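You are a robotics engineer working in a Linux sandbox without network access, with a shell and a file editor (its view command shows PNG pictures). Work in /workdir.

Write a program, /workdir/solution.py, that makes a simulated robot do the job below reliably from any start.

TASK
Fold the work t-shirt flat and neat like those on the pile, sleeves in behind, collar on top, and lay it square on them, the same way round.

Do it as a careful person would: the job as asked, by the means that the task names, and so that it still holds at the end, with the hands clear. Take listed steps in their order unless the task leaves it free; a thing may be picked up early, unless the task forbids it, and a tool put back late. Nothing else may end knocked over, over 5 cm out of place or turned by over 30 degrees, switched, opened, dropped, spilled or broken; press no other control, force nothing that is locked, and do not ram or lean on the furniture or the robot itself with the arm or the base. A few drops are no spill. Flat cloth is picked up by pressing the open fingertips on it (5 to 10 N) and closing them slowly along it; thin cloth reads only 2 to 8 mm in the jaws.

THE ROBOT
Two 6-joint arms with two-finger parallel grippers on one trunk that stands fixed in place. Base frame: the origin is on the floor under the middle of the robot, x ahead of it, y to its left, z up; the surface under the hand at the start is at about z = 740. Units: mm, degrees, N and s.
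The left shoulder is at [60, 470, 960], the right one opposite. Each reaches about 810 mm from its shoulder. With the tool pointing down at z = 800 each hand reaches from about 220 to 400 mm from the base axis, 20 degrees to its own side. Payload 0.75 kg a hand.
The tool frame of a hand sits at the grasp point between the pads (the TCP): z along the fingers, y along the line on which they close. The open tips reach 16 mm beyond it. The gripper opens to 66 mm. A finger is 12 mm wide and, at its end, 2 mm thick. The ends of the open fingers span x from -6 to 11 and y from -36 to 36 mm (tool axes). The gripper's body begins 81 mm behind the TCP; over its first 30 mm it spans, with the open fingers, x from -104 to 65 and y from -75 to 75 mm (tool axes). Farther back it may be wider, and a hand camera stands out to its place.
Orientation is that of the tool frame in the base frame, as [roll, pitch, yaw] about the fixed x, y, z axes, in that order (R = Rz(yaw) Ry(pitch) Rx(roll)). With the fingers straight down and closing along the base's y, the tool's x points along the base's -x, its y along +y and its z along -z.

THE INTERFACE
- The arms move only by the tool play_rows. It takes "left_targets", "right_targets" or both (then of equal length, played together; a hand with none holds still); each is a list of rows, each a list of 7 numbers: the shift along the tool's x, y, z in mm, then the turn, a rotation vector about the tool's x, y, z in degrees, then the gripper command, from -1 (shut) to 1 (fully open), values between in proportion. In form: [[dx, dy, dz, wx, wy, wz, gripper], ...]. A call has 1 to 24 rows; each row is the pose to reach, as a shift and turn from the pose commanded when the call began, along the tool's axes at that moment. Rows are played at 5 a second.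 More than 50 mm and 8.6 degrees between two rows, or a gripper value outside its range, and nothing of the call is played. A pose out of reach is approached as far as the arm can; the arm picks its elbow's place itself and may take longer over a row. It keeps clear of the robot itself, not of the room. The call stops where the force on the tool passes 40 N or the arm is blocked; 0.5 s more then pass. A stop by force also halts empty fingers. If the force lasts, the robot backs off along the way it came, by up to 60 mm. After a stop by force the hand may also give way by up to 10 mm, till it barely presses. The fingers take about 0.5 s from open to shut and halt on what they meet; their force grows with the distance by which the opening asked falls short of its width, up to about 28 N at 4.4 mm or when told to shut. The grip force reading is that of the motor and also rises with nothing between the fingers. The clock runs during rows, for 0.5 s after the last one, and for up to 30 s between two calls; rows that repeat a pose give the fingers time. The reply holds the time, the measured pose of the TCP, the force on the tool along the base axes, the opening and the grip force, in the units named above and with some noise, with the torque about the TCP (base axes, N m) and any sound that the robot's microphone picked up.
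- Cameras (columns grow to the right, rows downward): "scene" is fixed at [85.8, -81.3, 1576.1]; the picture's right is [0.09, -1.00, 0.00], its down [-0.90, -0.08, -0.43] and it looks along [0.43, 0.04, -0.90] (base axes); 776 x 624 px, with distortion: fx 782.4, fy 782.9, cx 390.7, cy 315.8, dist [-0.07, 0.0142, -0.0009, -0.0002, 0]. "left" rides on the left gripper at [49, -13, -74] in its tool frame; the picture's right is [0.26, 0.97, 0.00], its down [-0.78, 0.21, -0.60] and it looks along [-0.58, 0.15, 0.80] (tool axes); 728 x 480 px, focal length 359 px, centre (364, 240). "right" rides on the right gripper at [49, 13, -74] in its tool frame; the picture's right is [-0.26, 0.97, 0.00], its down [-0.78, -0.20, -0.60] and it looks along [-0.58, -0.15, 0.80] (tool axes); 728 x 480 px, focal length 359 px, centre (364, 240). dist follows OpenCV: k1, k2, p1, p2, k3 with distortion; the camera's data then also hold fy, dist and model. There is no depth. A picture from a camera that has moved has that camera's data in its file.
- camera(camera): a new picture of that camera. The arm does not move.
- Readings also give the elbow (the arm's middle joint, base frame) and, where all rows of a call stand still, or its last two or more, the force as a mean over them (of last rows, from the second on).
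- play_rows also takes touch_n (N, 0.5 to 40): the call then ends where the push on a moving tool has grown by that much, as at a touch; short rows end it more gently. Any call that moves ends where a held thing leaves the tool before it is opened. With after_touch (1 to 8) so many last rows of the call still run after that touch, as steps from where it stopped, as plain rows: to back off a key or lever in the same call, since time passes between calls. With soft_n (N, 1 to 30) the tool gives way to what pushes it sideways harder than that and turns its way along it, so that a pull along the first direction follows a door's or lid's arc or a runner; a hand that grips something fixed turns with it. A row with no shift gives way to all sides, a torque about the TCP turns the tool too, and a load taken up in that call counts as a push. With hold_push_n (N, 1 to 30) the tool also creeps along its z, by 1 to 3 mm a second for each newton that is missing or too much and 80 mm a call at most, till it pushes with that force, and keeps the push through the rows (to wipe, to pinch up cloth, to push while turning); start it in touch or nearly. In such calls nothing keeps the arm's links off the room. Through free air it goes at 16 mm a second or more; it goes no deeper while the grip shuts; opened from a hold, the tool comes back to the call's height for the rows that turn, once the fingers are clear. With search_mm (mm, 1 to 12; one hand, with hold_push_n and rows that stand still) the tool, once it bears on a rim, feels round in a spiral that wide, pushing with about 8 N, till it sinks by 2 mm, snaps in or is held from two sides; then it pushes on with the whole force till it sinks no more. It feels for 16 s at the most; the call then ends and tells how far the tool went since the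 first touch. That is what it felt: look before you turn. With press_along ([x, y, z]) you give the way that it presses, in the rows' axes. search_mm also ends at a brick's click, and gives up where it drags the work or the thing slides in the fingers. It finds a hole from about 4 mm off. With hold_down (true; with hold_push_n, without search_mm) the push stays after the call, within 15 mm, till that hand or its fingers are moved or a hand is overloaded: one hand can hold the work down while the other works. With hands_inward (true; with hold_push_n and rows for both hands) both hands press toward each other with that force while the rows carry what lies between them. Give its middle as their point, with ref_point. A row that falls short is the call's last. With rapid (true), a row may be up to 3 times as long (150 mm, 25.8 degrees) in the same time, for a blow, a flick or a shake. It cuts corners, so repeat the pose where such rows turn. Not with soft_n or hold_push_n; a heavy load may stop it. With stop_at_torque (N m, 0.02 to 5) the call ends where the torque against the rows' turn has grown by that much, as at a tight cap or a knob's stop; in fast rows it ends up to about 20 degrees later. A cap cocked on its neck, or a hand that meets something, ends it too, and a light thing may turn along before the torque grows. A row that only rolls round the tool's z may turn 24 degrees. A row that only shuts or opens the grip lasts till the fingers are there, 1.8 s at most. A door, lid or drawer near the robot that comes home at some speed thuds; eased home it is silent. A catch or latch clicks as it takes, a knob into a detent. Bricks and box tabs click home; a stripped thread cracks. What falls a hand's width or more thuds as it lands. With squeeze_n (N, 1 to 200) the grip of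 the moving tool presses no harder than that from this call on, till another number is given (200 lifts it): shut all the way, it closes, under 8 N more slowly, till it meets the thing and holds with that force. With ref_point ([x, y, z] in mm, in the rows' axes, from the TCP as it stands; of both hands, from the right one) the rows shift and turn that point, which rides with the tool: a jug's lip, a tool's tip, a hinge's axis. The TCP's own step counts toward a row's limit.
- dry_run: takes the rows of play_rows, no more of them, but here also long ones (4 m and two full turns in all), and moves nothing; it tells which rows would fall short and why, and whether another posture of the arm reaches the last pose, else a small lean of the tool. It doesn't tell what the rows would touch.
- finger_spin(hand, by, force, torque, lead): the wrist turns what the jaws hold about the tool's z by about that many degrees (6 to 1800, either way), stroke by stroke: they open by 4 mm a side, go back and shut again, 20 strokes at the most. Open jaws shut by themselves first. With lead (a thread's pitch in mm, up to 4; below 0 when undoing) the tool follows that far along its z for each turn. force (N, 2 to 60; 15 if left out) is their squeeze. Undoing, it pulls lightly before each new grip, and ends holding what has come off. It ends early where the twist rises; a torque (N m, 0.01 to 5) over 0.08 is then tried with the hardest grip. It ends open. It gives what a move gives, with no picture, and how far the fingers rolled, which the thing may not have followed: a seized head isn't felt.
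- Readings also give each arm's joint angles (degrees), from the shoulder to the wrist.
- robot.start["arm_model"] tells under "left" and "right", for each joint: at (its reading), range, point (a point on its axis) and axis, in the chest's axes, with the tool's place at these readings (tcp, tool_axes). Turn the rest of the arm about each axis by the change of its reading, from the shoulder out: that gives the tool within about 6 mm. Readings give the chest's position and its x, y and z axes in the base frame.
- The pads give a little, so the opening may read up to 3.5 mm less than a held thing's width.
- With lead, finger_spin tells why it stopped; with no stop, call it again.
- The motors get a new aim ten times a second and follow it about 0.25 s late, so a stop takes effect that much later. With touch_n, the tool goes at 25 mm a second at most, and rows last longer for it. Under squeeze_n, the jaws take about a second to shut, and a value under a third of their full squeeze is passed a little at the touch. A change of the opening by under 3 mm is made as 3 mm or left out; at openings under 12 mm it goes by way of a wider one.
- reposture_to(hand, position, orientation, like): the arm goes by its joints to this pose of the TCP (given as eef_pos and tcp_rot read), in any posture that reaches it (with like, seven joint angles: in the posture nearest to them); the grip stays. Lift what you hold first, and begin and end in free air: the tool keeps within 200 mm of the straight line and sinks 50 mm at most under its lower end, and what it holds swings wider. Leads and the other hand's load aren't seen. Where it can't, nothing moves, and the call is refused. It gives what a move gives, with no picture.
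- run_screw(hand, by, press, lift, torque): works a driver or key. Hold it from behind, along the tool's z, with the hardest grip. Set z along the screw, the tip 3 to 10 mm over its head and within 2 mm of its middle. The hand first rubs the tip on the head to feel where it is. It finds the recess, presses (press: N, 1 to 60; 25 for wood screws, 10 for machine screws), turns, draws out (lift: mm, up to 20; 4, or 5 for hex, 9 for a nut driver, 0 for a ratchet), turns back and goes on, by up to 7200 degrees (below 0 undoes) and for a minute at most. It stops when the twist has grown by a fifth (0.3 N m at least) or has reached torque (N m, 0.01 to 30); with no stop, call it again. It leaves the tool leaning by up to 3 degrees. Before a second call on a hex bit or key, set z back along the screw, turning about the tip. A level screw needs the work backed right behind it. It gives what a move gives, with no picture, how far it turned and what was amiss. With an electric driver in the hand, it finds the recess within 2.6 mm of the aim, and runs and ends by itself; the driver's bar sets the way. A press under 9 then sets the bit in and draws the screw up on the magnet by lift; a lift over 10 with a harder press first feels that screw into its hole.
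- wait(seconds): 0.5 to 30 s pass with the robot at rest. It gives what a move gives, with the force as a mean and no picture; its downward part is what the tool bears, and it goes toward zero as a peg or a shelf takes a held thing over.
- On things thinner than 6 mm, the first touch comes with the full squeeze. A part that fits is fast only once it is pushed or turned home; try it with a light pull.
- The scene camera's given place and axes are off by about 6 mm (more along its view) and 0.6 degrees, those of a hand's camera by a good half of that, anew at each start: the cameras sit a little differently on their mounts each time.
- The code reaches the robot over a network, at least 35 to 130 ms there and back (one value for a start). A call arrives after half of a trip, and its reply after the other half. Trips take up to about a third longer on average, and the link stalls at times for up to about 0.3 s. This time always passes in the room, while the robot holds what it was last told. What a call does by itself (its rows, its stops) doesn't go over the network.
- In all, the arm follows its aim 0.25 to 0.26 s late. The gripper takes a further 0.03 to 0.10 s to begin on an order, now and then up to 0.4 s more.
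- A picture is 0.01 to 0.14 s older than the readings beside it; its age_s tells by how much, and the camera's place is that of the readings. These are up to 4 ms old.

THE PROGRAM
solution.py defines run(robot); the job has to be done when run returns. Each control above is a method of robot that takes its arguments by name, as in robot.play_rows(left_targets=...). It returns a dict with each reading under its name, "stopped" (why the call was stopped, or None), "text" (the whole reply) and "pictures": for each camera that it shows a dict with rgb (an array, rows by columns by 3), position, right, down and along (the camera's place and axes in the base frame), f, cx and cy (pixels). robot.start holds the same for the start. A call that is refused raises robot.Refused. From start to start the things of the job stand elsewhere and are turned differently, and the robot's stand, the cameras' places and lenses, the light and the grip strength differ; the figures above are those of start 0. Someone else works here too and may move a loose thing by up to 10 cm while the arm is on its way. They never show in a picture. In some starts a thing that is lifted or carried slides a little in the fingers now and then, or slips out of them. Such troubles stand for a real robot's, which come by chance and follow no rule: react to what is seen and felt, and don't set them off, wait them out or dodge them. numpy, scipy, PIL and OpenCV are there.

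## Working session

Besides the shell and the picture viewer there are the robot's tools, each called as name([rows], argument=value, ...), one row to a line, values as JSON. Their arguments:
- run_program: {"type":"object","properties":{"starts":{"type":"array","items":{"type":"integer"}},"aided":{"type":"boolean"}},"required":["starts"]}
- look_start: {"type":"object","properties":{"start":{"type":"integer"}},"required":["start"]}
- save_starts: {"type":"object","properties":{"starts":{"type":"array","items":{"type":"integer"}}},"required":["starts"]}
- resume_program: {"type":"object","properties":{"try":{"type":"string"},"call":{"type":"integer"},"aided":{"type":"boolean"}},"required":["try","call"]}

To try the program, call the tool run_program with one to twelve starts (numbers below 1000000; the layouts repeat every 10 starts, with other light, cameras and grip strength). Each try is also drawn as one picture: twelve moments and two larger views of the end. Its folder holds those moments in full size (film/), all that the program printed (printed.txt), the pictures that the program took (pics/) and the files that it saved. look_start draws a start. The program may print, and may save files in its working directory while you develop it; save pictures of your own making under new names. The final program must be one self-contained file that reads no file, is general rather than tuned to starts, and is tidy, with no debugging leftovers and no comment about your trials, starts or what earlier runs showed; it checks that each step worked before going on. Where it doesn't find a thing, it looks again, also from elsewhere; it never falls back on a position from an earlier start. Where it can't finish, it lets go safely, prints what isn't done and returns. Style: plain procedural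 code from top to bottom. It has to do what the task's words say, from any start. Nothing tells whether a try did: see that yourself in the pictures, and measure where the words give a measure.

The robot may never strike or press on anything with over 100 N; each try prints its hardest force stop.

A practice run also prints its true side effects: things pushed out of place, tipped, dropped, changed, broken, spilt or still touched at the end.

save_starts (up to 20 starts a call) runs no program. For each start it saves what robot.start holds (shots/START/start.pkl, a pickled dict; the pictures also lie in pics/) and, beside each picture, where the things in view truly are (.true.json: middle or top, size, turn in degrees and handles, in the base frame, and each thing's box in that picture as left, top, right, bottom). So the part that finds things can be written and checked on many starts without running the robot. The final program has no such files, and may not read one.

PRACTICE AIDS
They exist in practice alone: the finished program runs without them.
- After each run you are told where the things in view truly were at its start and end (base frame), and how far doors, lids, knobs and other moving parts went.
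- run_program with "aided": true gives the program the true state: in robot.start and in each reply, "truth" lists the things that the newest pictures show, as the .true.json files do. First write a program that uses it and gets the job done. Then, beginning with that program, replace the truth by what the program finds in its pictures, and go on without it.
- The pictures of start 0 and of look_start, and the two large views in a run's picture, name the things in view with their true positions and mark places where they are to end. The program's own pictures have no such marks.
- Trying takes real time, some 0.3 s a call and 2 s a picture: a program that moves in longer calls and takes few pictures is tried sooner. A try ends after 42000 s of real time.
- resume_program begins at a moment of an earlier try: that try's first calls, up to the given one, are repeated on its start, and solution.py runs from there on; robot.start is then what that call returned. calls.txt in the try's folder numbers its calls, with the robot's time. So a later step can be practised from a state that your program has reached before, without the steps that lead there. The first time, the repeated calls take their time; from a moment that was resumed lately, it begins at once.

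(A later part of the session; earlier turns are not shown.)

```bash
cd /workdir && cat src/d_find.py src/e_hands.py
```

```text
# ---------------------------------------------------------------- finding the pile and the shirt

# Outline of a folded shirt, its collar toward +x.
PILE_OUTLINE = np.array([[-173, -136], [147, -136], [173, -72], [160, -35], [160, 35], [173, 72], [147, 136],
                         [-173, 136]], float)


LOWER_HALF = 282.0


def outline_points(polygon, gap=12):
    """Points along an anticlockwise polygon, and the outward normals there."""
    points, normals = [], []
    for a, b in zip(polygon, np.roll(polygon, -1, axis=0)):
        length = np.linalg.norm(b - a)
        count = max(1, round(length / gap))
        points += [a + (b - a) * (i + 0.5) / count for i in range(count)]
        normals += [turned(-90, b - a) / length] * count
    return np.array(points), np.array(normals)


def pose_grid(centre, spans, steps):
    ranges = [c + np.arange(-span, span + step / 2, step) for c, span, step in zip(centre, spans, steps)]
    return np.stack(np.meshgrid(*ranges), -1).reshape(-1, 3)


def fit_pile(views, top, near=None):
    """The pose of the pile, as (x, y, direction of the collar), and the share of its outline that shows."""
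    chart = chart_of(views, TABLE + 6, top)

    def scores(poses, margin, gap):
        points, normals = outline_points(PILE_OUTLINE, gap)
        smooth = cv2.GaussianBlur(chart, (0, 0), margin / CELL / 2)
        parts = [(lookup(smooth, placed(some[:, None], points - margin * normals))
                  - lookup(smooth, placed(some[:, None], points + margin * normals))).mean(1) / 2
                 for some in np.array_split(poses, len(poses) // 4000 + 1)]
        return np.concatenate(parts)

    poses = pose_grid((480, -250, 0), (260, 450, 90), (14, 14, 6)) if near is None else \
        pose_grid(near, (130, 130, 36), (10, 10, 4))
    pose = poses[scores(poses, 18, 40).argmax()]
    best = []
    for pose in [pose] + ([pose + [0, 0, 180]] if near is None else []):
        for margin, size in ((10, 4), (5, 1.5)):
            poses = pose_grid(pose, (5 * size, 5 * size, 1.5 * size), (size, size, 0.3 * size))
            score = scores(poses, margin, 12)
            pose = poses[score.argmax()]
        best.append((score.max(), np.array([*pose[:2], wrap(pose[2])])))
    score, pose = max(best, key=lambda pair: pair[0])
    return pose, score


def shirt_mask(views, pile):
    """The map cells of the largest piece of cloth beside the pile."""
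    chart = chart_of(views, TABLE + 5)
    hidden = np.zeros(chart.shape, np.uint8)
    outline = placed(pile, [[180, 142], [-180, 142], [-180, -142], [180, -142]])
    for view in views:
        eye = view['position']
        shadow = eye[:2] + (outline - eye[:2]) * (eye[2] - TABLE) / (eye[2] - PILE_TOP)
        hull = cv2.convexHull(cell_of(np.r_[outline, shadow])[:, ::-1].astype(np.int32))
        cv2.fillConvexPoly(hidden, hull, 1)
    cloth = (chart > 0.3) & (cv2.dilate(hidden, disc(5)) == 0) & (MAP_XY[..., 0] > 150) & (MAP_XY[..., 0] < 820)
    cloth = cv2.morphologyEx(cloth.astype(np.uint8), cv2.MORPH_OPEN, disc(2))
    contours = cv2.findContours(cloth, cv2.RETR_EXTERNAL, cv2.CHAIN_APPROX_NONE)[0]
    largest = max(contours, key=cv2.contourArea, default=None)
    if largest is None or cv2.contourArea(largest) * CELL ** 2 < 10000:
        raise Trouble('the shirt was not seen')
    return cv2.drawContours(np.zeros_like(cloth), [largest], 0, 1, -1)


def border_of(mask):
    """The border of a mask as points, anticlockwise."""
    contour = max(cv2.findContours(mask, cv2.RETR_EXTERNAL, cv2.CHAIN_APPROX_NONE)[0], key=len)[:, 0]
    points = MAP_XY[contour[:, 1], contour[:, 0]]
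    return points if cv2.contourArea(points.astype(np.float32), True) > 0 else points[::-1]


def place_at(mask, tip):
    """Where to pinch an end of the cloth, and the direction from that end into the cloth."""
    inside = MAP_XY[mask > 0]
    inward = bearing(inside[np.linalg.norm(inside - tip, axis=1) < 45].mean(0) - tip)
    return np.maximum(tip + 22 * way(inward), [240, -np.inf]), inward


def tips_of(mask, toward):
    """The ends that stick out, best first. Ends that lie toward the given vector count more."""
    border = border_of(mask)
    body = cv2.morphologyEx(mask, cv2.MORPH_OPEN, disc(17))
    jutting = np.minimum(lookup(cv2.distanceTransform(1 - body, cv2.DIST_L2, 5), border) * CELL, 60)
    score = np.linalg.norm(border - MAP_XY[mask > 0].mean(0), axis=1) + jutting + border @ toward
    tips = []
    while len(tips) < 6 and score.max() > -np.inf:
        tips.append(border[score.argmax()])
        score[np.linalg.norm(border - tips[-1], axis=1) < 90] = -np.inf
    return tips


def corners_of(mask, radius, sharpness):
    """The border, and the indices on it of corners where cloth fills less than this share of a disc."""
    border, kernel = border_of(mask), disc(round(radius / CELL))
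    filled = lookup(cv2.filter2D(mask.astype(np.float32), -1, kernel / kernel.sum()), border)
    least = np.min([np.roll(filled, i) for i in range(-8, 9)], axis=0)
    return border, np.flatnonzero((filled == least) & (filled < sharpness))


def seam_chart(view, level):
    """Thin dark lines in the cloth, as complex numbers whose angle is twice that of the line's normal."""
    cloth = cv2.erode((sample(view, view['kind'], MAP_XY, level) > 0.5).astype(np.uint8), disc(3))
    grey = sample(view, view['grey'], MAP_XY, level)
    xx, xy, yy = (gaussian_filter(grey, 1.3, order=order) for order in ((2, 0), (1, 1), (0, 2)))
    across = xx - yy + 2j * xy
    dark = np.maximum(xx + yy + np.abs(across), 0)
    noise = np.median(dark[cloth > 0]) if cloth.any() else 1
    return gaussian_filter(np.tanh((dark / (3 * noise + 1e-6)) ** 2) * cloth * np.exp(1j * np.angle(across)), 1.3)


def collar_scores(seams, poses, front):
    """How well the lines of the collar's band show, from the front or from behind. A pose is the middle between
    the collar's peaks and the direction of the head."""
    t = np.radians(np.linspace(-78, 78, 25))
    if front:
        shapes = [[np.stack([-(depth + band) * np.cos(t) ** 1.1, (73 + band) * np.sin(t)], -1) for band in (0, 20)]
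                  for depth in (39, 46, 53, 60, 67, 74, 81)]
    else:
        shapes = [[np.stack([-20 - depth * np.cos(t), 50 * t], -1)] for depth in (8, 14, 20, 26)]
    best = -1
    for arcs in shapes:
        normals = np.angle(np.concatenate([np.gradient(arc, axis=0) @ [1j, -1] for arc in arcs]))
        found = lookup(seams, placed(poses[:, None], np.concatenate(arcs)))
        best = np.maximum(best, (found * np.exp(-2j * (normals + np.radians(poses[:, 2:])))).real.mean(1))
    return best


def find_collar(views, mask, front=True):
    """The collar's pose, the shirt's border and the indices on it of the collar's peaks in their order.
    None unless the collar lies on the border, with this face up."""
    border, corners = corners_of(mask, 20, 0.47)
    pairs = [(a, b) for a in corners for b in corners
             if 125 < np.linalg.norm(border[b] - border[a]) < 175 and (b - a) % len(border) < 130]
    if not pairs:
        return None
    poses = np.array([[*(border[a] + border[b]) / 2, bearing(border[b] - border[a]) - 90] for a, b in pairs])
    near = (poses[:, None] + pose_grid((0, 0, 0), (8, 8, 6), (4, 4, 3))).reshape(-1, 3)
    scores = np.max([collar_scores(seam_chart(view, TABLE + 5), near, front).reshape(len(poses), -1)
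                     for view in views], (0, 2))
    scores *= lookup(mask, placed(poses, [-6, 0])) == 0
    note('collar', front, poses[scores.argmax()], scores.max())  #D
    if scores.max() < (0.22 if front else 0.36):
        return None
    return poses[scores.argmax()], border, pairs[scores.argmax()]


def find_waist(mask):
    """For each hand the place on its side where the cross fold belongs, and the direction from there along the fold.
    None unless the lower half of the shirt lies flat, its hem away from the robot."""
    border = border_of(mask)
    left, right = (np.argmax(border @ way(angle)) for angle in (40, -40))
    hem = np.roll(border, -right, axis=0)[:(left - right) % len(border)]
    if len(hem) < 160:
        return None
    hem = hem[25:-25]
    slope, offset = np.polyfit(hem[:, 1], hem[:, 0], 1)
    line = np.array([offset, 0, -np.degrees(np.arctan(slope))])
    local = relative(line, border)
    ends, flaws = [], [np.abs(relative(line, hem)[:, 0]).max()]
    for corner, side in ((left, 1), (right, -1)):
        flank = local[(corner + side * np.arange(300)) % len(border)]
        flank = flank[np.argmax(flank[:, 0] < -50):np.argmax(flank[:, 0] < -LOWER_HALF - 10)]
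        if len(flank) < 60:
            return None
        fit = np.polyfit(*flank.T, 2)
        flaws.append(np.abs(np.polyval(fit, flank[:, 0]) - flank[:, 1]).max())
        ends.append([-LOWER_HALF, flank[-10:, 1].mean() - 18 * side])
    note('waist', line, ends, flaws)  #D
    if max(flaws) > 25 or abs(line[2]) > 20 or not 365 < ends[0][1] - ends[1][1] < 460:
        return None
    return {hand: (placed(line, end), line[2] - 90 * side) for hand, end, side in zip(HANDS, ends, (1, -1))}


def find_fold(mask):
    """For each hand a place near its end of the shirt's far edge, and the direction from there along that edge."""
    border = border_of(mask)
    middle = MAP_XY[mask > 0].mean(0)
    far = border[(border[:, 0] > middle[0] + 60) & (np.abs(border[:, 1] - middle[1]) < 150)]
    if len(far) < 100:
        raise Trouble('the shirt is not folded across')
    slope, offset = np.polyfit(far[:, 1], far[:, 0], 1)
    line = np.array([offset, 0, -np.degrees(np.arctan(slope))])
    along = relative(line, border)
    along = along[along[:, 0] > -25, 1]
    return {'left': (placed(line, [-14, along.max() - 25]), line[2] - 90),
            'right': (placed(line, [-14, along.min() + 25]), line[2] + 90)}


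def measure_half(views, mask):
    """The pose of the shirt folded in half (middle of the fold, direction of the collar) and its length."""
    found = find_collar(views, mask)
    if not found:
        raise Trouble('the collar does not lie on top')
    collar, border, _ = found
    near = border - collar[:2]
    fold = near[(near[:, 0] > 250) & (np.abs(near[:, 1]) < 165)]
    if len(fold) < 100:
        raise Trouble('the shirt is not folded across')
    slope, offset = np.polyfit(fold[:, 1], fold[:, 0], 1)
    direction, length = 180 - np.degrees(np.arctan(slope)), offset / np.hypot(1, slope)
    waviness = np.abs(fold[:, 0] - slope * fold[:, 1] - offset).max()
    note('half', collar, 'direction', direction, 'length', length, 'skew', wrap(collar[2] - direction), 'wavy', waviness)  #D
    if not 355 < length < 402 or abs(wrap(collar[2] - direction)) > 8 or waviness > 18:
        raise Trouble('the cross fold is not where it belongs')
    return np.array([*(collar[:2] - length * way(direction)), direction]), length



# ---------------------------------------------------------------- looking and pinching

# From here a hand, rolled right round, looks down on the table and leaves the scene camera's view free.
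LOOKOUT = {'left': (np.array([380.0, 260, 1320]), 168, 40), 'right': (np.array([400.0, -420, 1330]), -168, 38)}
CAMERA = {'left': np.array([49, -13, -74]), 'right': np.array([49, 13, -74])}


def look(aside=(0, 0, 0)):
    """Views of the table from the scene camera and from both empty hands."""
    ways = {hand: [goal(p + aside, azimuth(hand, p + aside) + roll, lean, 1), goal(), goal()]
            for hand, (p, roll, lean) in LOOKOUT.items()}
    move(rapid=True, **ways)
    return [view for view in map(take_view, ('scene', 'left', 'right')) if view]


def reading_error(hand):
    """How far the fingertips are shifted and turned from where they are read, as the hand's camera last told."""
    if take_view(hand) is None:
        note('no registration', hand)  #D
    turn, shift = np.split(state['change'][hand], 2)
    to_tips = tool_axes(state[hand][3], state[hand][4:6]) @ ([0, 0, TIP] - CAMERA[hand])
    error = (shift + Rotation.from_rotvec(turn, degrees=True).apply(to_tips) - to_tips) * [1, 1, 0]
    note('reading error', hand, error, turn)  #D
    return error, turn


def pinch_pose(hand, xy, heading, level=TABLE, slant=0):
    """The pose nearest to this heading and slant in which both fingertips get to the place, or None."""
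    if lookup(state['room'], xy) < 48:
        return None
    out = azimuth(hand, xy)
    for cost in range(0, 100, 3):
        for swing in range(-cost, cost + 1, 3):
            for tilt in {slant + cost - abs(swing), slant - cost + abs(swing)}:
                head = out + wrap(heading + swing - out)
                lean = tilt * way(head)
                p = at(xy, level) - TIP * pointing(lean)
                if abs(tilt) <= 42 and abs(head - out) < 165 and reaches(hand, p + at(8 * way(out), 0), lean) \
                        and reaches(hand, p + [0, 0, 50], lean) and clears(p, head, lean):
                    return p, head, lean
    return None


def pinch(poses, opening=1, lift=45):
    """Presses the open fingertips on the cloth at the given poses, closes them and lifts a little."""
    move(rapid=True, **{hand: [goal(p + [0, 0, 200], head, lean, opening)] for hand, (p, head, lean) in poses.items()})
    move(**{hand: [goal(p + [0, 0, 150], lean=lean), goal(), goal()] for hand, (p, _, lean) in poses.items()})
    places, ways = {}, {}
    for hand, (p, head, lean) in poses.items():
        error, turn = reading_error(hand)
        places[hand] = p - error
        ways[hand] = [goal(p - error + [0, 0, rise], head - turn[2], lean + [turn[1], -turn[0]]) for rise in (70, 35, 35)]
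    move(**ways)
    free = {hand: upward_force(hand) for hand in poses}
    move(step=15, **{hand: [goal(p + aim(hand) - measured(hand))] for hand, p in places.items()})
    press(free)
    for hand in poses:  #D
        note('pinch', hand, 'miss', measured(hand) - places[hand])  #D
    shut(poses)
    shift(poses, [0, 0, lift])
    check_hold(poses)


def let_go():
    """Lowers whatever cloth is held onto the table, opens both hands and raises them."""
    for hand in HANDS:
        try:
            if state[hand][6] < -0.9 and width(hand) > 0.6 and aim(hand)[2] > 900:
                move(**{hand: [goal(at(np.maximum(aim(hand)[:2], [330, -600]), 860), lean=0)]})
            release([hand])
        except Trouble:
            continue
```

```bash
cd /workdir && cat src/f_pile.py src/g_steps.py src/z_run.py
```

```text
# ---------------------------------------------------------------- sliding the pile
# Both hands must reach it for the last fold, so it is slid nearer, and back again afterwards.

PILE_HALF = np.array([186.0, 143.0])
GYRATION = 122.0

# Pushes square on a side of the pile, in its own frame: point of contact, direction, travel of its middle.
PUSHES = np.array([[*((along * way(side + 90) - way(side)) * PILE_HALF), side, travel]
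                   for side in (0, 90, 180, -90) for along in (-0.66, -0.48, -0.3, -0.14, 0, 0.14, 0.3, 0.48, 0.66)
                   for travel in (20, 35, 50, 70, 95, 125, 160, 200)])


def slid(pose, push, share=1.0):
    """The pile's pose after this share of a push."""
    travel = push[..., 3] * share
    turn = np.degrees(-turned(-push[..., 2], push[..., :2])[..., 1] * travel / GYRATION ** 2)
    chord = turned(push[..., 2] + turn / 2, [1, 0]) * (travel * np.sinc(turn / 360))[..., None]
    return at(placed(pose, chord), pose[..., 2] + turn)


def edge(poses, direction):
    """How far the pile extends in this direction."""
    return poses[..., :2] @ way(direction) + np.abs(turned(direction - poses[..., 2], [1, 0])) @ PILE_HALF


def can_push(poses, pushes, y_limit):
    """Whether the right hand has reach and room for the pushes, and the pile keeps off the platform and the shirt."""
    limits = {180: max(-188, edge(state['home'], 180) + 8), 90: y_limit, -90: max(590, edge(state['home'], -90) + 50)}
    fine = True
    for share in (0, 0.5, 1):
        now = slid(poses, pushes, share)
        ahead = turned(now[..., 2] + pushes[..., 2], [1, 0])
        tip = placed(now, pushes[..., :2]) - (30 if share == 0 else 0) * ahead
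        span = np.linalg.norm(tip - 4 * ahead - SHOULDER['right'][:2], axis=-1)
        fine = fine & (span > 200) & (span < 588) & (tip[..., 0] > 245 + 10 * ahead[..., 0]) \
            & (tip[..., 1] > state['home'][1] - 320) & (tip[..., 1] < y_limit + 10)
        for direction, limit in limits.items():
            fine &= edge(now, direction) < np.maximum(limit, edge(poses, direction) + 3)
    return fine


def push_planner(good, y_limit):
    """A function that gives the best next push toward the good poses, by value iteration over a grid of poses."""
    low, step, shape = np.array([330.0, -540, -96]), np.array([10.0, 10, 4]), (25, 38, 38)
    grid = low + step * np.moveaxis(np.indices(shape), 0, -1).reshape(-1, 3)
    pushes = PUSHES[np.abs(slid(np.zeros(3), PUSHES)[:, 2]) < 62]
    cost, many = 1 + pushes[:, 3] / 400, 20.0

    def outcomes(poses, pushes):
        cell = np.rint((slid(poses, pushes) - low) / step).astype(int)
        fine = can_push(poses, pushes, y_limit) & ((cell >= 0) & (cell < shape)).all(-1)
        return np.where(fine, np.ravel_multi_index(np.moveaxis(cell, -1, 0), shape, mode='clip'), -1).astype(np.int32)

    moves, done = np.array([outcomes(grid, push) for push in pushes]), good(grid)
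    value = np.append(np.where(done, 0, many), np.inf)
    for _ in range(30):
        to_go = np.where(done, 0, np.minimum(many, np.min([c + value[m] for c, m in zip(cost, moves)], axis=0)))
        value[:-1] = gaussian_filter(to_go.reshape(shape), 0.95, mode='constant', cval=many).ravel()

    def best_push(pose):
        total = cost + value[outcomes(pose, pushes)]
        if total.min() == np.inf:
            raise Trouble('there is no room to push the pile')
        return pushes[total.argmin()]

    return best_push


def push_pile(pose, push, slack):
    """Pushes the foot of the pile with both fingertips of the right hand, taking it to lie this much inside the
    pile's outline. Gives the pose that the pile should then have."""
    poses = slid(pose, push, np.linspace(0, 1, 7))
    tips, directions = placed(poses, push[:2]), poses[:, 2] + push[2]
    outs = np.array([azimuth('right', tip) for tip in tips])
    heads = directions + 360 * np.round((outs[3] - directions[3]) / 360)
    if np.abs(heads - outs).max() > 160:
        heads -= 180 * np.sign(heads[3] - outs[3])
    error, turn = np.zeros(3), np.zeros(3)

    def tips_at(i, beyond, height):
        for tilt in (18, 13, 8, 4, 0):
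            lean = tilt * way(directions[i])
            p = at(tips[i] + beyond * way(directions[i]), TABLE + height) - TIP * pointing(lean) - error
            if reaches('right', p, lean) and clears(p, heads[i], lean):
                break
        return goal(p, heads[i] - turn[2], lean + [turn[1], -turn[0]], 1)

    move(rapid=True, right=[tips_at(0, -30, 220)])
    move(right=[tips_at(0, -30, 160), goal(), goal()])
    error, turn = reading_error('right')
    for gap in (30, 55):
        move(right=[tips_at(0, -gap, 70), tips_at(0, -gap, 35), tips_at(0, -gap, 10), goal()])
        if measured('right')[2] - aim('right')[2] < 10:
            break
    else:
        raise Trouble('the fingers found no room beside the pile')
    note('push', push, 'lag', measured('right') - aim('right'))  #D
    move(step=25, right=[tips_at(i, slack - 6, 10) for i in range(6)] + [tips_at(6, slack, 10), goal(), tips_at(6, -30, 14)])
    move(right=[tips_at(6, -35, 140)])
    return poses[-1]


def see_pile(expected=None, top=PILE_TOP):
    """Finds the pile, looking from other places too if need be. Gives the views."""
    for aside in ((0, 0, 0), (30, 70, -30), (-20, -70, -30)):
        views = look(aside)
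        pose, score = fit_pile(views, top, expected)
        note('pile', pose, score)  #D
        if score > 0.4:
            state['pile'] = pose
            return views
    raise Trouble('the pile was not found')


def slide_pile(good, y_limit, top=PILE_TOP):
    """Pushes the pile, keeping it right of y_limit, until good(its pose)."""
    best_push = None if good(state['pile']) else push_planner(good, y_limit)
    slack = dict.fromkeys(PUSHES[:, 2], 0)
    for _ in range(20):
        if good(state['pile']):
            return
        push = best_push(state['pile'])
        expected = push_pile(state['pile'], push, slack[push[2]])
        note('pile expected', expected, 'slack', slack[push[2]])  #D
        see_pile(expected, top)
        short = (placed(expected, push[:2]) - placed(state['pile'], push[:2])) @ way(expected[2] + push[2])
        slack[push[2]] = np.clip(slack[push[2]] + 0.7 * short, -12, 30)
    if not good(state['pile']):
        raise Trouble('the pile did not slide to its place')


def out_of_the_way(poses):
    return (edge(poses, 90) < -165) & (poses[..., 0] < max(465, state['home'][0] + 15))


def within_reach(poses):
    """Whether both hands can lay the last fold on a pile that lies so."""
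    def span(hand, r):
        return np.linalg.norm(placed(poses, r) - SHOULDER[hand][:2], axis=-1)

    return (span('left', [-175, -165]) < 770) & (span('left', [-175, 120]) < 722) & (edge(poses, 90) < -55) \
        & (placed(poses, [-175, -165])[..., 0] > 195) & (poses[..., 0] < 472)


def back_home(poses):
    home = state['home']
    return (np.linalg.norm(poses[..., :2] - home[:2], axis=-1) < 33) & (np.abs(poses[..., 2] - home[2]) < 20)


# ---------------------------------------------------------------- spreading the shirt

def see_shirt():
    """Views, and the shirt's cells on the map. A pile that someone has moved belongs where it is now."""
    before = state['pile']
    views = see_pile(before)
    if np.linalg.norm(state['pile'][:2] - before[:2]) > 30:
        state['home'] = state['home'] + state['pile'] - before
    move(rapid=True, left=[goal([390, 470, 1290], 165, 30), goal(), goal()])
    views += filter(None, [take_view('left')])
    state['room'] = room_chart(views)
    return views, shirt_mask(views, state['pile'])


def first_reachable(hand, mask, tips):
    for tip in tips:
        pose = pinch_pose(hand, *place_at(mask, tip))
        if pose:
            return pose
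    raise Trouble(f'the {hand} hand reaches no end of the shirt')


def fetch(mask):
    """Brings the shirt's right end to where the left hand reaches it."""
    pinch({'right': first_reachable('right', mask, tips_of(mask, [0, -3]))})
    move(right=[goal(aim('right') + [0, 0, 120]), goal([380, 70, 1280], 60, 0), goal([370, 60, 1120]),
                goal([320, -90, 790], 90, 0)])
    release(['right'])


def lay_out_long(pose):
    """Hangs the shirt from one of its ends and lays it along the table's front, that end to the right."""
    pinch({'left': pose})
    p = aim('left')
    move(left=[goal(p + [0, 0, 120]), goal([380, np.clip(p[1], 150, 480), 1250], -30, 0), goal([335, 640, 1480], -30)])
    check_hold(['left'])
    move(left=[goal([330, 620, 1430]), goal([320, -40, 790], -60, 0)])
    release(['left'])


def stretch_out(mask, far):
    """Lifts the shirt by its right end and by the far or near corner of its left end, so that it falls open, and
    lays it down toward the robot."""
    right = first_reachable('right', mask, tips_of(mask, [-1, -3])[:2])
    border, corners = corners_of(mask, 40, 0.42)
    spans = np.linalg.norm(border[corners] - right[0][:2], axis=1)
    ends = border[corners][spans > min(570, 0.9 * spans.max(initial=0))]
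    left = first_reachable('left', mask, sorted(ends, key=lambda p: p[0], reverse=far))
    gap = np.linalg.norm(left[0] - right[0])
    note('rope', left[0], right[0], gap)  #D
    pinch({'left': left, 'right': right})
    span = np.clip(600, gap - 25, gap + 20)

    def both(*waypoints):
        move(**{hand: [tips_to(hand, [x, 125 + side * (span / 2 - slack), z], -45 * side) for x, z, slack in waypoints]
                for hand, side in zip(HANDS, (1, -1))})
        check_hold(HANDS)

    both((400, 1000, 20), (440, 1320, 0), (520, 1340, 0))
    both((675, 1325, 0), (665, 1305, 0), (560, 1220, 0), (220, 860, 0), (225, 810, 25))
    release(HANDS)


def start_afresh(toward):
    """Lays the shirt out long from an end that lies toward the given vector."""
    for _ in range(4):
        try:
            mask = see_shirt()[1]
            pose = pinch_pose('left', *place_at(mask, tips_of(mask, toward)[0]))
            if pose:
                return lay_out_long(pose)
            fetch(mask)
            toward = [0, -3]
        except Trouble as trouble:
            note('TROUBLE', trouble)  #D
            let_go()
    raise Trouble('the shirt could not be picked up')


def spread_out():
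    """Stretches the shirt out until its lower half lies flat. Gives the ends of the cross fold."""
    mask = see_shirt()[1]
    for turn in range(4):
        checkpoint('unspread')  #D
        try:
            far_right = (MAP_XY[mask > 0] @ way(-45)).max()
            stretch_out(mask, bool(turn > 0 and far_right < 430))
        except Trouble as trouble:
            note('TROUBLE', trouble)  #D
            let_go()
        mask = see_shirt()[1]
        ends = find_waist(mask)
        if ends:
            return ends
    raise Trouble('the shirt did not fall open')


# ---------------------------------------------------------------- folding

def fold_across(ends):
    """Hangs the shirt from the ends of its cross fold, so that its wrinkles drop out, and draws it flat."""
    poses = {hand: pinch_pose(hand, *ends[hand]) for hand in HANDS}
    if not all(poses.values()):
        raise Trouble('the fold is out of reach')
    gathered = sum(18 * abs(np.sin(np.radians(poses[hand][1] - ends[hand][1]))) for hand in HANDS)
    half_span = (np.linalg.norm(ends['left'][0] - ends['right'][0]) - gathered + 8) / 2
    note('fold ends', ends, poses, half_span)  #D

    def both(*waypoints):
        ways = {}
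        for hand, side in zip(HANDS, (1, -1)):
            head = poses[hand][1] - ends[hand][1] - 90 * side
            ways[hand] = [tips_to(hand, [x, 200 + side * half_span, z], head) for x, z in waypoints]
        move(**ways)
        check_hold(HANDS)

    pinch(poses, opening=0.7)
    note('widths', width('left'), width('right'))  #D
    both((200 + aim('left')[0] / 2, 950), (330, 1160), (208, 1155))
    take_view('scene')  #D
    both((208, 1150), (212, 1135), (592, 760))
    release(HANDS)


def take_fold_line(half, length):
    """Pinches all layers at two places on the right fold line. Gives how far these lie from the cross fold."""
    for extra in (0, 12, 20):
        along = {'left': 18, 'right': min(length - 65, 638 - length) - extra}
        poses = {hand: pinch_pose(hand, placed(half, [along[hand], 147]), half[2] - 190, slant=21) for hand in HANDS}
        if not all(poses.values()):
            raise Trouble('the fold line is out of reach')
        pinch(poses, lift=18)
        note('widths', width('left'), width('right'), along)  #D
        if width('right') > 5.2 - extra / 20:
            return along
        shift(HANDS, [0, 0, -14])
        release(HANDS)
    raise Trouble('the right hand does not get all layers')


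def fold_onto_pile(half, length):
    """Lifts the half-folded shirt along its right fold line, so that this side hangs behind, carries it over the
    pile and lays it down in a U, which turns the left side under."""
    pile = state['pile']
    head = pile[2] + 170
    for v, z in ((70, 1010), (125, 960)):
        move(rapid=z > 1000, **{hand: [goal(at(placed(pile, [u, v]), z), head, 0), goal()]
                                for hand, u in zip(HANDS, (-170, 110))})
    errors = {hand: (reading_error(hand)[0] + measured(hand) - aim(hand)) * [1, 1, 0] for hand in HANDS}
    move(rapid=True, left=[goal([480, 200, 1050], 0, 0)], right=[goal([400, -250, 1050], 30, 0)])

    along = take_fold_line(half, length)
    ends = {'left': along['left'] - length / 2 - 5, 'right': along['right'] - length / 2 + 5}
    half_span = (ends['right'] - ends['left']) / 2
    middle = (aim('left') + aim('right'))[:2] / 2
    shift(HANDS, [0, 0, 60])
    swing = [(0, middle + [0, 60], 1000), (20, (450, 130), 1200), (55, (480, 60), 1270), (90, (500, -50), 1280)]
    move(**{hand: [goal(at(centre + side * half_span * way(turn), z), turn - 10, 21 * way(-10))
                   for turn, centre, z in swing] for hand, side in zip(HANDS, (1, -1))})
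    check_hold(HANDS)

    def lay(step, *waypoints):
        move(step, **{hand: [tips_to(hand, at(placed(pile, [ends[hand], v]), PILE_TOP + height) - errors[hand], head)
                             for v, height in waypoints] for hand in HANDS})
        check_hold(HANDS)

    lay(45, (120, 490), (115, 485))
    checkpoint('hang')  #D
    take_view('scene')  #D
    lay(35, (10, 455), (-95, 370), (-150, 326), (-150, 280))
    take_view('scene'); report()  #D
    lay(30, (-120, 250), (-10, 140), (100, 32), (128, 14))
    release(HANDS)


def pat_down():
    """Presses the folds of the laid shirt flat with the open fingertips."""
    places = [(-150, -85, 0), (-150, 0, 0), (-150, 85, 0), (-70, 108, 90), (60, 108, 90), (60, -108, 90),
              (-40, -108, 90), (-120, -112, 90), (-80, -55, 90), (30, -40, 90)]
    for u, v, turn in places:
        xy = placed(state['pile'], [u, v])
        heading = state['pile'][2] + turn
        pose = pinch_pose('right', xy, heading, PILE_TOP + 9)
        if pose:
            p, head, lean = pose
            move(right=[goal(p + [0, 0, 80], head, lean, 0.6), goal(p + [0, 0, 15]), goal(p), goal(p + [0, 0, 1]),
                        goal(p + [0, 0, 80])])
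            take_view('scene'); report()  #D


def begin(robot):
    state.update(robot=robot, reply=robot.start, grain=np.zeros(MAP_XY.shape[:2], np.float32),
                 change={hand: np.zeros(6) for hand in HANDS})
    for hand in HANDS:
        adopt_reading(hand, 1)
```

```bash
cd /workdir && cat tools/hooks.py tools/mk.py tools/seq.py tools/brief.sh tools/keep.sh tools/dev.py; ls runs | tail -30; ls keep | tail -50; diff src_v1/g_steps.py src/g_steps.py | head -220
```

```text
import pickle as _pickle, zlib as _zlib, base64 as _b64, traceback as _tb
_LOG = open('log.txt', 'w', buffering=1)
np.set_printoptions(suppress=True, linewidth=200, precision=1)
def note(*a): print(*[round(float(x), 2) if isinstance(x, (float, np.floating)) else x for x in a], file=_LOG)
def trace_move(rows):
    state['n'] = state.get('n', 0) + 1; r = state['reply']
    for h in rows:
        note(f" #{state['n']} t{r['time']:.1f} {h[0]}", np.round(state[h][:6]).astype(int), 'err', np.round(measured(h) - aim(h)).astype(int), 'F', np.round(r[h + '_ft_force']).astype(int), 'w', r[h + '_grip_width'], r[h + '_gripper_force'])
    if r['stopped'] or 'short' in r['text']: note('STOP', r['stopped'], [l for l in r['text'].split('\n') if 'short' in l])
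def trace_picture(camera, r):
    state['n'] = state.get('n', 0) + 1
    note(f" #{state['n']} picture", camera)
    for t in r.get('truth', []):
        if t['name'] == 'work t-shirt':
            state['true_shirt'] = t
            if camera == 'scene': note('  TRUE shirt', np.array(t['own_corners']).astype(int).tolist(), np.array(t['neck']).astype(int).tolist(), t['lies_open'], t['top_z'], 'corners', np.array(t['corners'])[:, :2].astype(int).tolist())
    T = sorted([t for t in r.get('truth', []) if t['name'].startswith('folded')], key=lambda t: t['centre'][2])
    if len(T) == 2:
        state['true_pile'] = np.array([[*t['centre'][:2], t['yaw'] + 90] for t in T])
        if camera == 'right': note('  TRUE pile', *state['true_pile'])
def checkpoint(name):
    d = {k: v for k, v in state.items() if k not in ('robot', 'reply', 'room')}; d['grain'] = np.clip(np.rint(d['grain'] * 30), -127, 127).astype(np.int8)
    open(f"ck_{name}_{state['n']}.bin", 'wb').write(_zlib.compress(_pickle.dumps(d))); note('CHECKPOINT', name, state['n'])
def restore(robot):
    """picks the checkpoint whose time fits"""
    blob = _b64.b64decode(min(RESUME, key=lambda r: abs(r[0] - robot.start['time']))[1])
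    state.update(_pickle.loads(_zlib.decompress(blob)), robot=robot, reply=robot.start, room=np.full(MAP_XY.shape[:2], 999)); state['grain'] = state['grain'].astype(np.float32) / 30
    note('restored', state['n'], robot.start['time'])
def report():
    t = state['true_shirt']; P = state['true_pile'][1]
    note('REPORT corners', relative(P, np.array(t['corners'])[:, :2]).astype(int).tolist(), 'neck', relative(P, t['neck'][:2]), 'own', relative(P, np.array(t['own_corners'])[:, :2]).astype(int).tolist(), 'top', t['top_z'])
# mk.py final | mk.py dev | mk.py exp.py [run:checkpoint ...]
import sys,glob,re,base64
src=''.join(open(f).read() for f in sorted(glob.glob('/workdir/src/*.py')))
if sys.argv[1]=='final':
    out=''.join(l for l in src.splitlines(True) if not l.rstrip().endswith('#D'))
else:
    out=src+open('/workdir/tools/hooks.py').read()
    if sys.argv[1]!='dev':
        out+='RESUME=[]\n'
        for a in sys.argv[2:]:
            run,ck=a.split(':'); f=max(glob.glob(f'/workdir/runs/{run}/ck_{ck}*.bin'),key=lambda f:int(f[:-4].split('_')[-1])); n=f[:-4].split('_')[-1]
            t=[float(l.split()[1]) for l in open(f'/workdir/runs/{run}/calls.txt') if l.split()[0]==n][0]; print(run,'call',n,'t',t)
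            out+=f'RESUME.append(({t},{base64.b64encode(open(f,"rb").read()).decode()!r}))\n'
        out+=open(sys.argv[1]).read()
compile(out,'solution','exec')
open('/workdir/solution.py','w').write(out)
# seq.py cols runs... : top views of each look at the shirt
exec(open('/workdir/tools/dev.py').read())
from multiprocessing import Pool
def one(run):
    g=last_grain(run); ims=[]; last=None
    for n,F,t in looks(run):
        if len(F)<4 or (t and last and np.abs(np.array(t['own_corners'])-last['own_corners']).max()<8): continue
        first=last is None and t; last=t
        if first: continue
        im=photo(views_of(F,g)); mark(im,t); ims.append(label(im[120:430,100:560].copy(),run[9:]+f" #{n}"))
    return ims
c=int(sys.argv[1]); f=min(1,1900/460/c); grid([cv2.resize(i,None,fx=f,fy=f,interpolation=cv2.INTER_AREA) for i in sum(Pool(2).map(one,sys.argv[2:]),[])],c)
#!/bin/bash
for d in /workdir/runs/$1_*; do echo; echo "== $(basename $d)"; grep -E "^(TROUBLE|STOP|<run_path>|[A-Za-z]*Error|shoulder widths|widths|half|CHECKPOINT|no reg|rope|VERDICT)" $d/log.txt | sed 's/CHECKPOINT /@/; s/hand out of reach, approached as far as the arm can: row [0-9]*//; s/(1 is at the shoulder)//' | cut -c1-100 | tr '\n' '|'; done
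#!/bin/sh
# keep.sh 046 : copies the pictures of these runs to keep/
for d in /workdir/runs/$1_*; do n=$(basename $d); mkdir -p /workdir/keep/$n; cp -rn $d/pics /workdir/keep/$n/; done
import glob,json,os,re,time,sys
for f in sorted(glob.glob('/workdir/src/[a-y]_*.py')): exec(compile(open(f).read(),f,'exec'))
np.set_printoptions(suppress=True,linewidth=200,precision=1)
def picture(f):
    f=f.replace('.png',''); c=json.load(open(f+'.json')); c['rgb']=cv2.imread(f+'.png')[...,::-1].copy(); return c
def pics(run,cam=''): return sorted(glob.glob(f'/workdir/keep/{run}/pics/*{cam}.png'))
def grid(ims,cols):
    h=max(i.shape[0] for i in ims); w=max(i.shape[1] for i in ims)
    ims=[np.pad(i if i.ndim==3 else np.dstack([i]*3),((0,h-i.shape[0]),(0,w-i.shape[1]),(0,0))) for i in ims]; ims+=[0*ims[0]]*(-len(ims)%cols)
    cv2.imwrite('/workdir/pics/m.png',np.vstack([np.hstack(ims[i:i+cols]) for i in range(0,len(ims),cols)]))
def views_of(files,grain=None):
    state.setdefault('change',{h:np.zeros(6) for h in HANDS})
    out=[]; state['grain']=np.zeros(MAP_XY.shape[:2],np.float32) if grain is None else grain
    class R:
        def camera(s,camera): return {'pictures':{camera:picture(f)}}
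    state['robot']=R()
    for f in files:
        v=take_view(f[:-4].split('_')[-1])
        if v is not None: v['file']=f; out.append(v)
    return out
def trace_picture(*a): pass
def photo(views,z=745):
    out=np.zeros(MAP_XY.shape[:2]+(3,),np.uint8); have=np.zeros(MAP_XY.shape[:2],bool)
    for v in views:
        im=cv2.imread(v['file']); k=sample(v,np.abs(v['kind']),MAP_XY,z); k=cv2.morphologyEx((k>.5).astype(np.uint8),cv2.MORPH_CLOSE,disc(3))>0
        b=v['kind']>0; g=130/np.median(im[...,0][b]) if b.any() else 1
        t=np.clip(sample(v,im,MAP_XY,z)*g,0,255).astype(np.uint8); m=(k&~have)|(~have&(out.sum(2)==0)); out[m]=t[m]; have|=k
    return out
def px(p): return tuple(int(round(x)) for x in cell_of(p)[::-1])
def poly(im,P,c=(0,0,255),closed=True): cv2.polylines(im,[np.array([px(p) for p in P])],closed,c,1)

def note(*a): pass
def trace_move(*a): pass
def checkpoint(*a): pass
import pickle,zlib
def load_ck(run,name):
    f=sorted(glob.glob(f'/workdir/runs/{run}/ck_{name}*.bin'),key=lambda f:int(f[:-4].split('_')[-1]))[-1]
    state.update(pickle.loads(zlib.decompress(open(f,'rb').read()))); state['grain']=state['grain'].astype(np.float32)/30
    return int(f[:-4].split('_')[-1])
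def last_look(run,k=-1):
    F=pics(run); i=[i for i,f in enumerate(F) if 'scene' in f and '/000_' not in f][k]; return [f for f in F[i:i+4] if f==F[i] or 'scene' not in f][:3+(len(F)>i+3 and int(F[i+3].split('/')[-1][:3])-int(F[i+2].split('/')[-1][:3])<=3 and 'left' in F[i+3])]
def look_views(run,name,k=-1):
    load_ck(run,name); return views_of(last_look(run,k),state['grain'])
def mark(im,t):
    for i,c in enumerate(t['own_corners']): cv2.circle(im,px(c[:2]),3,(0,255,255) if i<2 else (0,0,255),-1)
    cv2.circle(im,px(t['neck'][:2]),3,(0,255,0),-1)
def look_at(run,ck):
    """views of the last look before this checkpoint"""
    n=load_ck(run,ck); L=[l.split() for l in open(f'/workdir/runs/{run}/log.txt') if re.match(r' #\d+ picture',l)]
    F=pics(run)[-len(L):]; idx=[i for i,l in enumerate(L) if int(l[0][1:])<=n]; i=max(i for i in idx if L[i][2]=='scene')
    return views_of([F[k] for k in idx if i<=k<i+4 and int(L[k][0][1:])-int(L[i][0][1:])<=4],state['grain'])
def pile_view(v,P,z=800,s=1.0,hu=240,hv=200,box=True):
    r,c=np.mgrid[0:int(2*hu/s),0:int(2*hv/s)]; xy=placed(P,np.stack([hu-r*s,hv-c*s],-1))
    im=cv2.imread(v['file']); b=v['kind']>0; g=150/np.median(im[...,0][b])
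    t=np.clip(sample(v,im,xy,z)*g,0,255).astype(np.uint8)
    if box: cv2.rectangle(t,(int((hv-143)/s),int((hu-186)/s)),(int((hv+143)/s),int((hu+186)/s)),(0,0,255),1)
    return t
def looks(run):
    """every look of a run: (call number, files, true own corners + neck)"""
    lines=open(f'/workdir/runs/{run}/log.txt').read().split('\n'); L=[(i,l.split()) for i,l in enumerate(lines) if re.match(r' #\d+ picture',l)]
    F=pics(run)[-len(L):]; out=[]
    for k,(i,l) in enumerate(L):
        if l[2]=='scene':
            n=int(l[0][1:]); ks=[k]
            for j in range(k+1,min(k+4,len(L))):
                if L[j][1][2]=='scene' or int(L[j][1][0][1:])-n>(2 if j<k+3 else 4) or (j==k+3 and L[j][1][2]!='left'): break
                ks.append(j)
            m=re.match(r'  TRUE shirt (\[\[.*?\]\]) (\[.*?\])',lines[i+1])
            out.append((n,[F[j] for j in ks],m and {'own_corners':eval(m[1]),'neck':eval(m[2])}))
    return out
def last_grain(run):
    f=max(glob.glob(f'/workdir/runs/{run}/ck_*.bin'),key=lambda f:int(f[:-4].split('_')[-1])); state.update(pickle.loads(zlib.decompress(open(f,'rb').read()))); state['grain']=state['grain'].astype(np.float32)/30; return state['grain']
def label(im,t): cv2.putText(im,str(t),(3,20),0,.7,(255,0,0),2); return im
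def mark(im,t):
    if not t: return
    for i,c in enumerate(t['own_corners']): cv2.circle(im,px(c[:2]),3,(0,255,255) if i<2 else (0,0,255),-1); cv2.putText(im,str(i),px(c[:2]),0,.45,(255,255,255),1)
    cv2.circle(im,px(t['neck'][:2]),3,(0,255,0),-1)
045_start33
045_start34
045_start35
045_start36
045_start37
045_start38
045_start39
046_start36
047_start37
048_start40
048_start41
048_start42
048_start43
049_start44
049_start45
049_start51
049_start52
049_start53
050_start46
050_start47
050_start48
050_start49
050_start50
050_start61
051_start54
051_start55
051_start56
051_start57
051_start58
051_start62
046_start36
047_start37
048_start40
048_start41
048_start42
048_start43
049_start44
049_start45
049_start51
049_start52
049_start53
050_start46
050_start47
050_start48
050_start49
050_start50
050_start61
051_start54
051_start55
051_start56
051_start57
051_start58
051_start62
12a13
>     state['room'] = room_chart(views)
42,45c43,46
< def stretch_out(mask, away):
<     """Lifts the shirt by its right end and by a corner of its left end, so that it falls open. With the far corner
<     it is laid down away from the robot, with the near corner toward it."""
<     right = first_reachable('right', mask, tips_of(mask, [0, -3])[:2])
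---
> def stretch_out(mask, far):
>     """Lifts the shirt by its right end and by the far or near corner of its left end, so that it falls open, and
>     lays it down toward the robot."""
>     right = first_reachable('right', mask, tips_of(mask, [-1, -3])[:2])
48,49c49,50
<     ends = border[corners][spans > min(625 if away else 600, 0.93 * spans.max(initial=0))]
<     left = first_reachable('left', mask, sorted(ends, key=lambda p: p[0], reverse=away))
---
>     ends = border[corners][spans > min(570, 0.9 * spans.max(initial=0))]
>     left = first_reachable('left', mask, sorted(ends, key=lambda p: p[0], reverse=far))
53,65c54,62
<     y = -105 + np.clip(gap - 20, 300, 670)
<     if away:
<         move(left=[goal([290, y, 900]), goal([260, y, 1230], -60, 30), goal([260, y, 1150]),
<                    goal([370, y, 930], lean=0), goal([530, y - 10, 850])],
<              right=[goal([300, -80, 900]), goal([260, -105, 1230], 30, 30), goal([260, -105, 1150]),
<                     goal([410, -105, 930], lean=0), goal([640, -105, 820])])
<     else:
<         move(left=[goal([380, y - 25, 1000]), goal([500, y, 1280], -60, 30), goal([545, y, 1240]), goal([545, y, 1220]),
<                    goal([350, y, 970], lean=0), goal([250, y - 10, 860])],
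<              right=[goal([520, -95, 1000]), goal([530, -105, 1280], 30, 30), goal([555, -105, 1240]),
<                     goal([555, -105, 1220]), goal([370, -105, 970], lean=0), goal([255, -105, 820])])
<     check_hold(HANDS)
<     move(left=[goal(aim('left') + [0, -15, -50])], right=[goal(aim('right') + [0, 15, -25])])
---
>     span = np.clip(600, gap - 25, gap + 20)
> 
>     def both(*waypoints):
>         move(**{hand: [tips_to(hand, [x, 125 + side * (span / 2 - slack), z], -45 * side) for x, z, slack in waypoints]
>                 for hand, side in zip(HANDS, (1, -1))})
>         check_hold(HANDS)
> 
>     both((400, 1000, 20), (440, 1320, 0), (520, 1340, 0))
>     both((675, 1325, 0), (665, 1305, 0), (560, 1220, 0), (220, 860, 0), (225, 810, 25))
85,88c82,85
< def take_shoulders():
<     """Stretches the shirt out one way and the other until its shoulders lie free, and pinches their ends."""
<     away, mask = True, see_shirt()[1]
<     for _ in range(4):
---
> def spread_out():
>     """Stretches the shirt out until its lower half lies flat. Gives the ends of the cross fold."""
>     mask = see_shirt()[1]
>     for turn in range(4):
91,101c88,89
<             stretch_out(mask, away)
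<             front, away = away, not away
<             views, mask = see_shirt()
<             poses = {hand: pinch_pose(hand, *end) for hand, end in find_shoulders(views, mask, front).items()}
<             if poses and all(poses.values()):
<                 checkpoint('spread')  #D
<                 pinch(poses, opening=0.1)
<                 note('shoulder widths', width('left'), width('right'))  #D
<                 if max(map(width, HANDS)) > 3.35:
<                     raise Trouble('more than a shoulder was pinched')
<                 return
---
>             far_right = (MAP_XY[mask > 0] @ way(-45)).max()
>             stretch_out(mask, bool(turn > 0 and far_right < 430))
105c93,96
<             mask = see_shirt()[1]
---
>         mask = see_shirt()[1]
>         ends = find_waist(mask)
>         if ends:
>             return ends
111,130c102,103
< def fold_in_half():
<     """Hangs the shirt from its shoulders and lays it down in a U: the lower half first, the upper half back over it."""
<     fold, drop, y_left, y_right = 595, 286, 352, -42
< 
<     def both(*waypoints):
<         leans = [least_lean('right', np.array([x, y_right, z]), np.zeros(2)) for x, z in waypoints]
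<         move(left=[goal([x, y_left, z], -90, lean * [1, -1]) for (x, z), lean in zip(waypoints, leans)],
<              right=[goal([x, y_right, z], 90, lean) for (x, z), lean in zip(waypoints, leans)])
<         check_hold(HANDS)
< 
<     shift(HANDS, [0, 0, 130])
<     both((400, 1200), (330, 1380), (270, 1405))
<     both((262, 1400), (260, 1390), (300, 1330), (400, 1280), (fold + 40, 773 + drop), (fold, 758 + drop),
<          (fold - 0.7 * drop, 758 + 0.7 * drop), (fold - drop - 5, 775))
<     release(HANDS)
< 
< 
< def smooth_out(mask):
<     """Hangs the half-folded shirt from the ends of its fold, so that its wrinkles drop out, and draws it flat."""
<     ends = find_fold(mask)
---
> def fold_across(ends):
>     """Hangs the shirt from the ends of its cross fold, so that its wrinkles drop out, and draws it flat."""
142c115
<             ways[hand] = [tips_to(hand, [x, 215 + side * half_span, z], head) for x, z in waypoints]
---
>             ways[hand] = [tips_to(hand, [x, 200 + side * half_span, z], head) for x, z in waypoints]
146,147c119,121
<     pinch(poses, opening=0.5)
<     both((480, 950), (330, 1160), (208, 1155))
---
>     pinch(poses, opening=0.7)
>     note('widths', width('left'), width('right'))  #D
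>     both((200 + aim('left')[0] / 2, 950), (330, 1160), (208, 1155))
```

```bash
cd /workdir && python3 tools/seq.py 6 $(ls runs | grep ^051)
```

```text
(no output)
```

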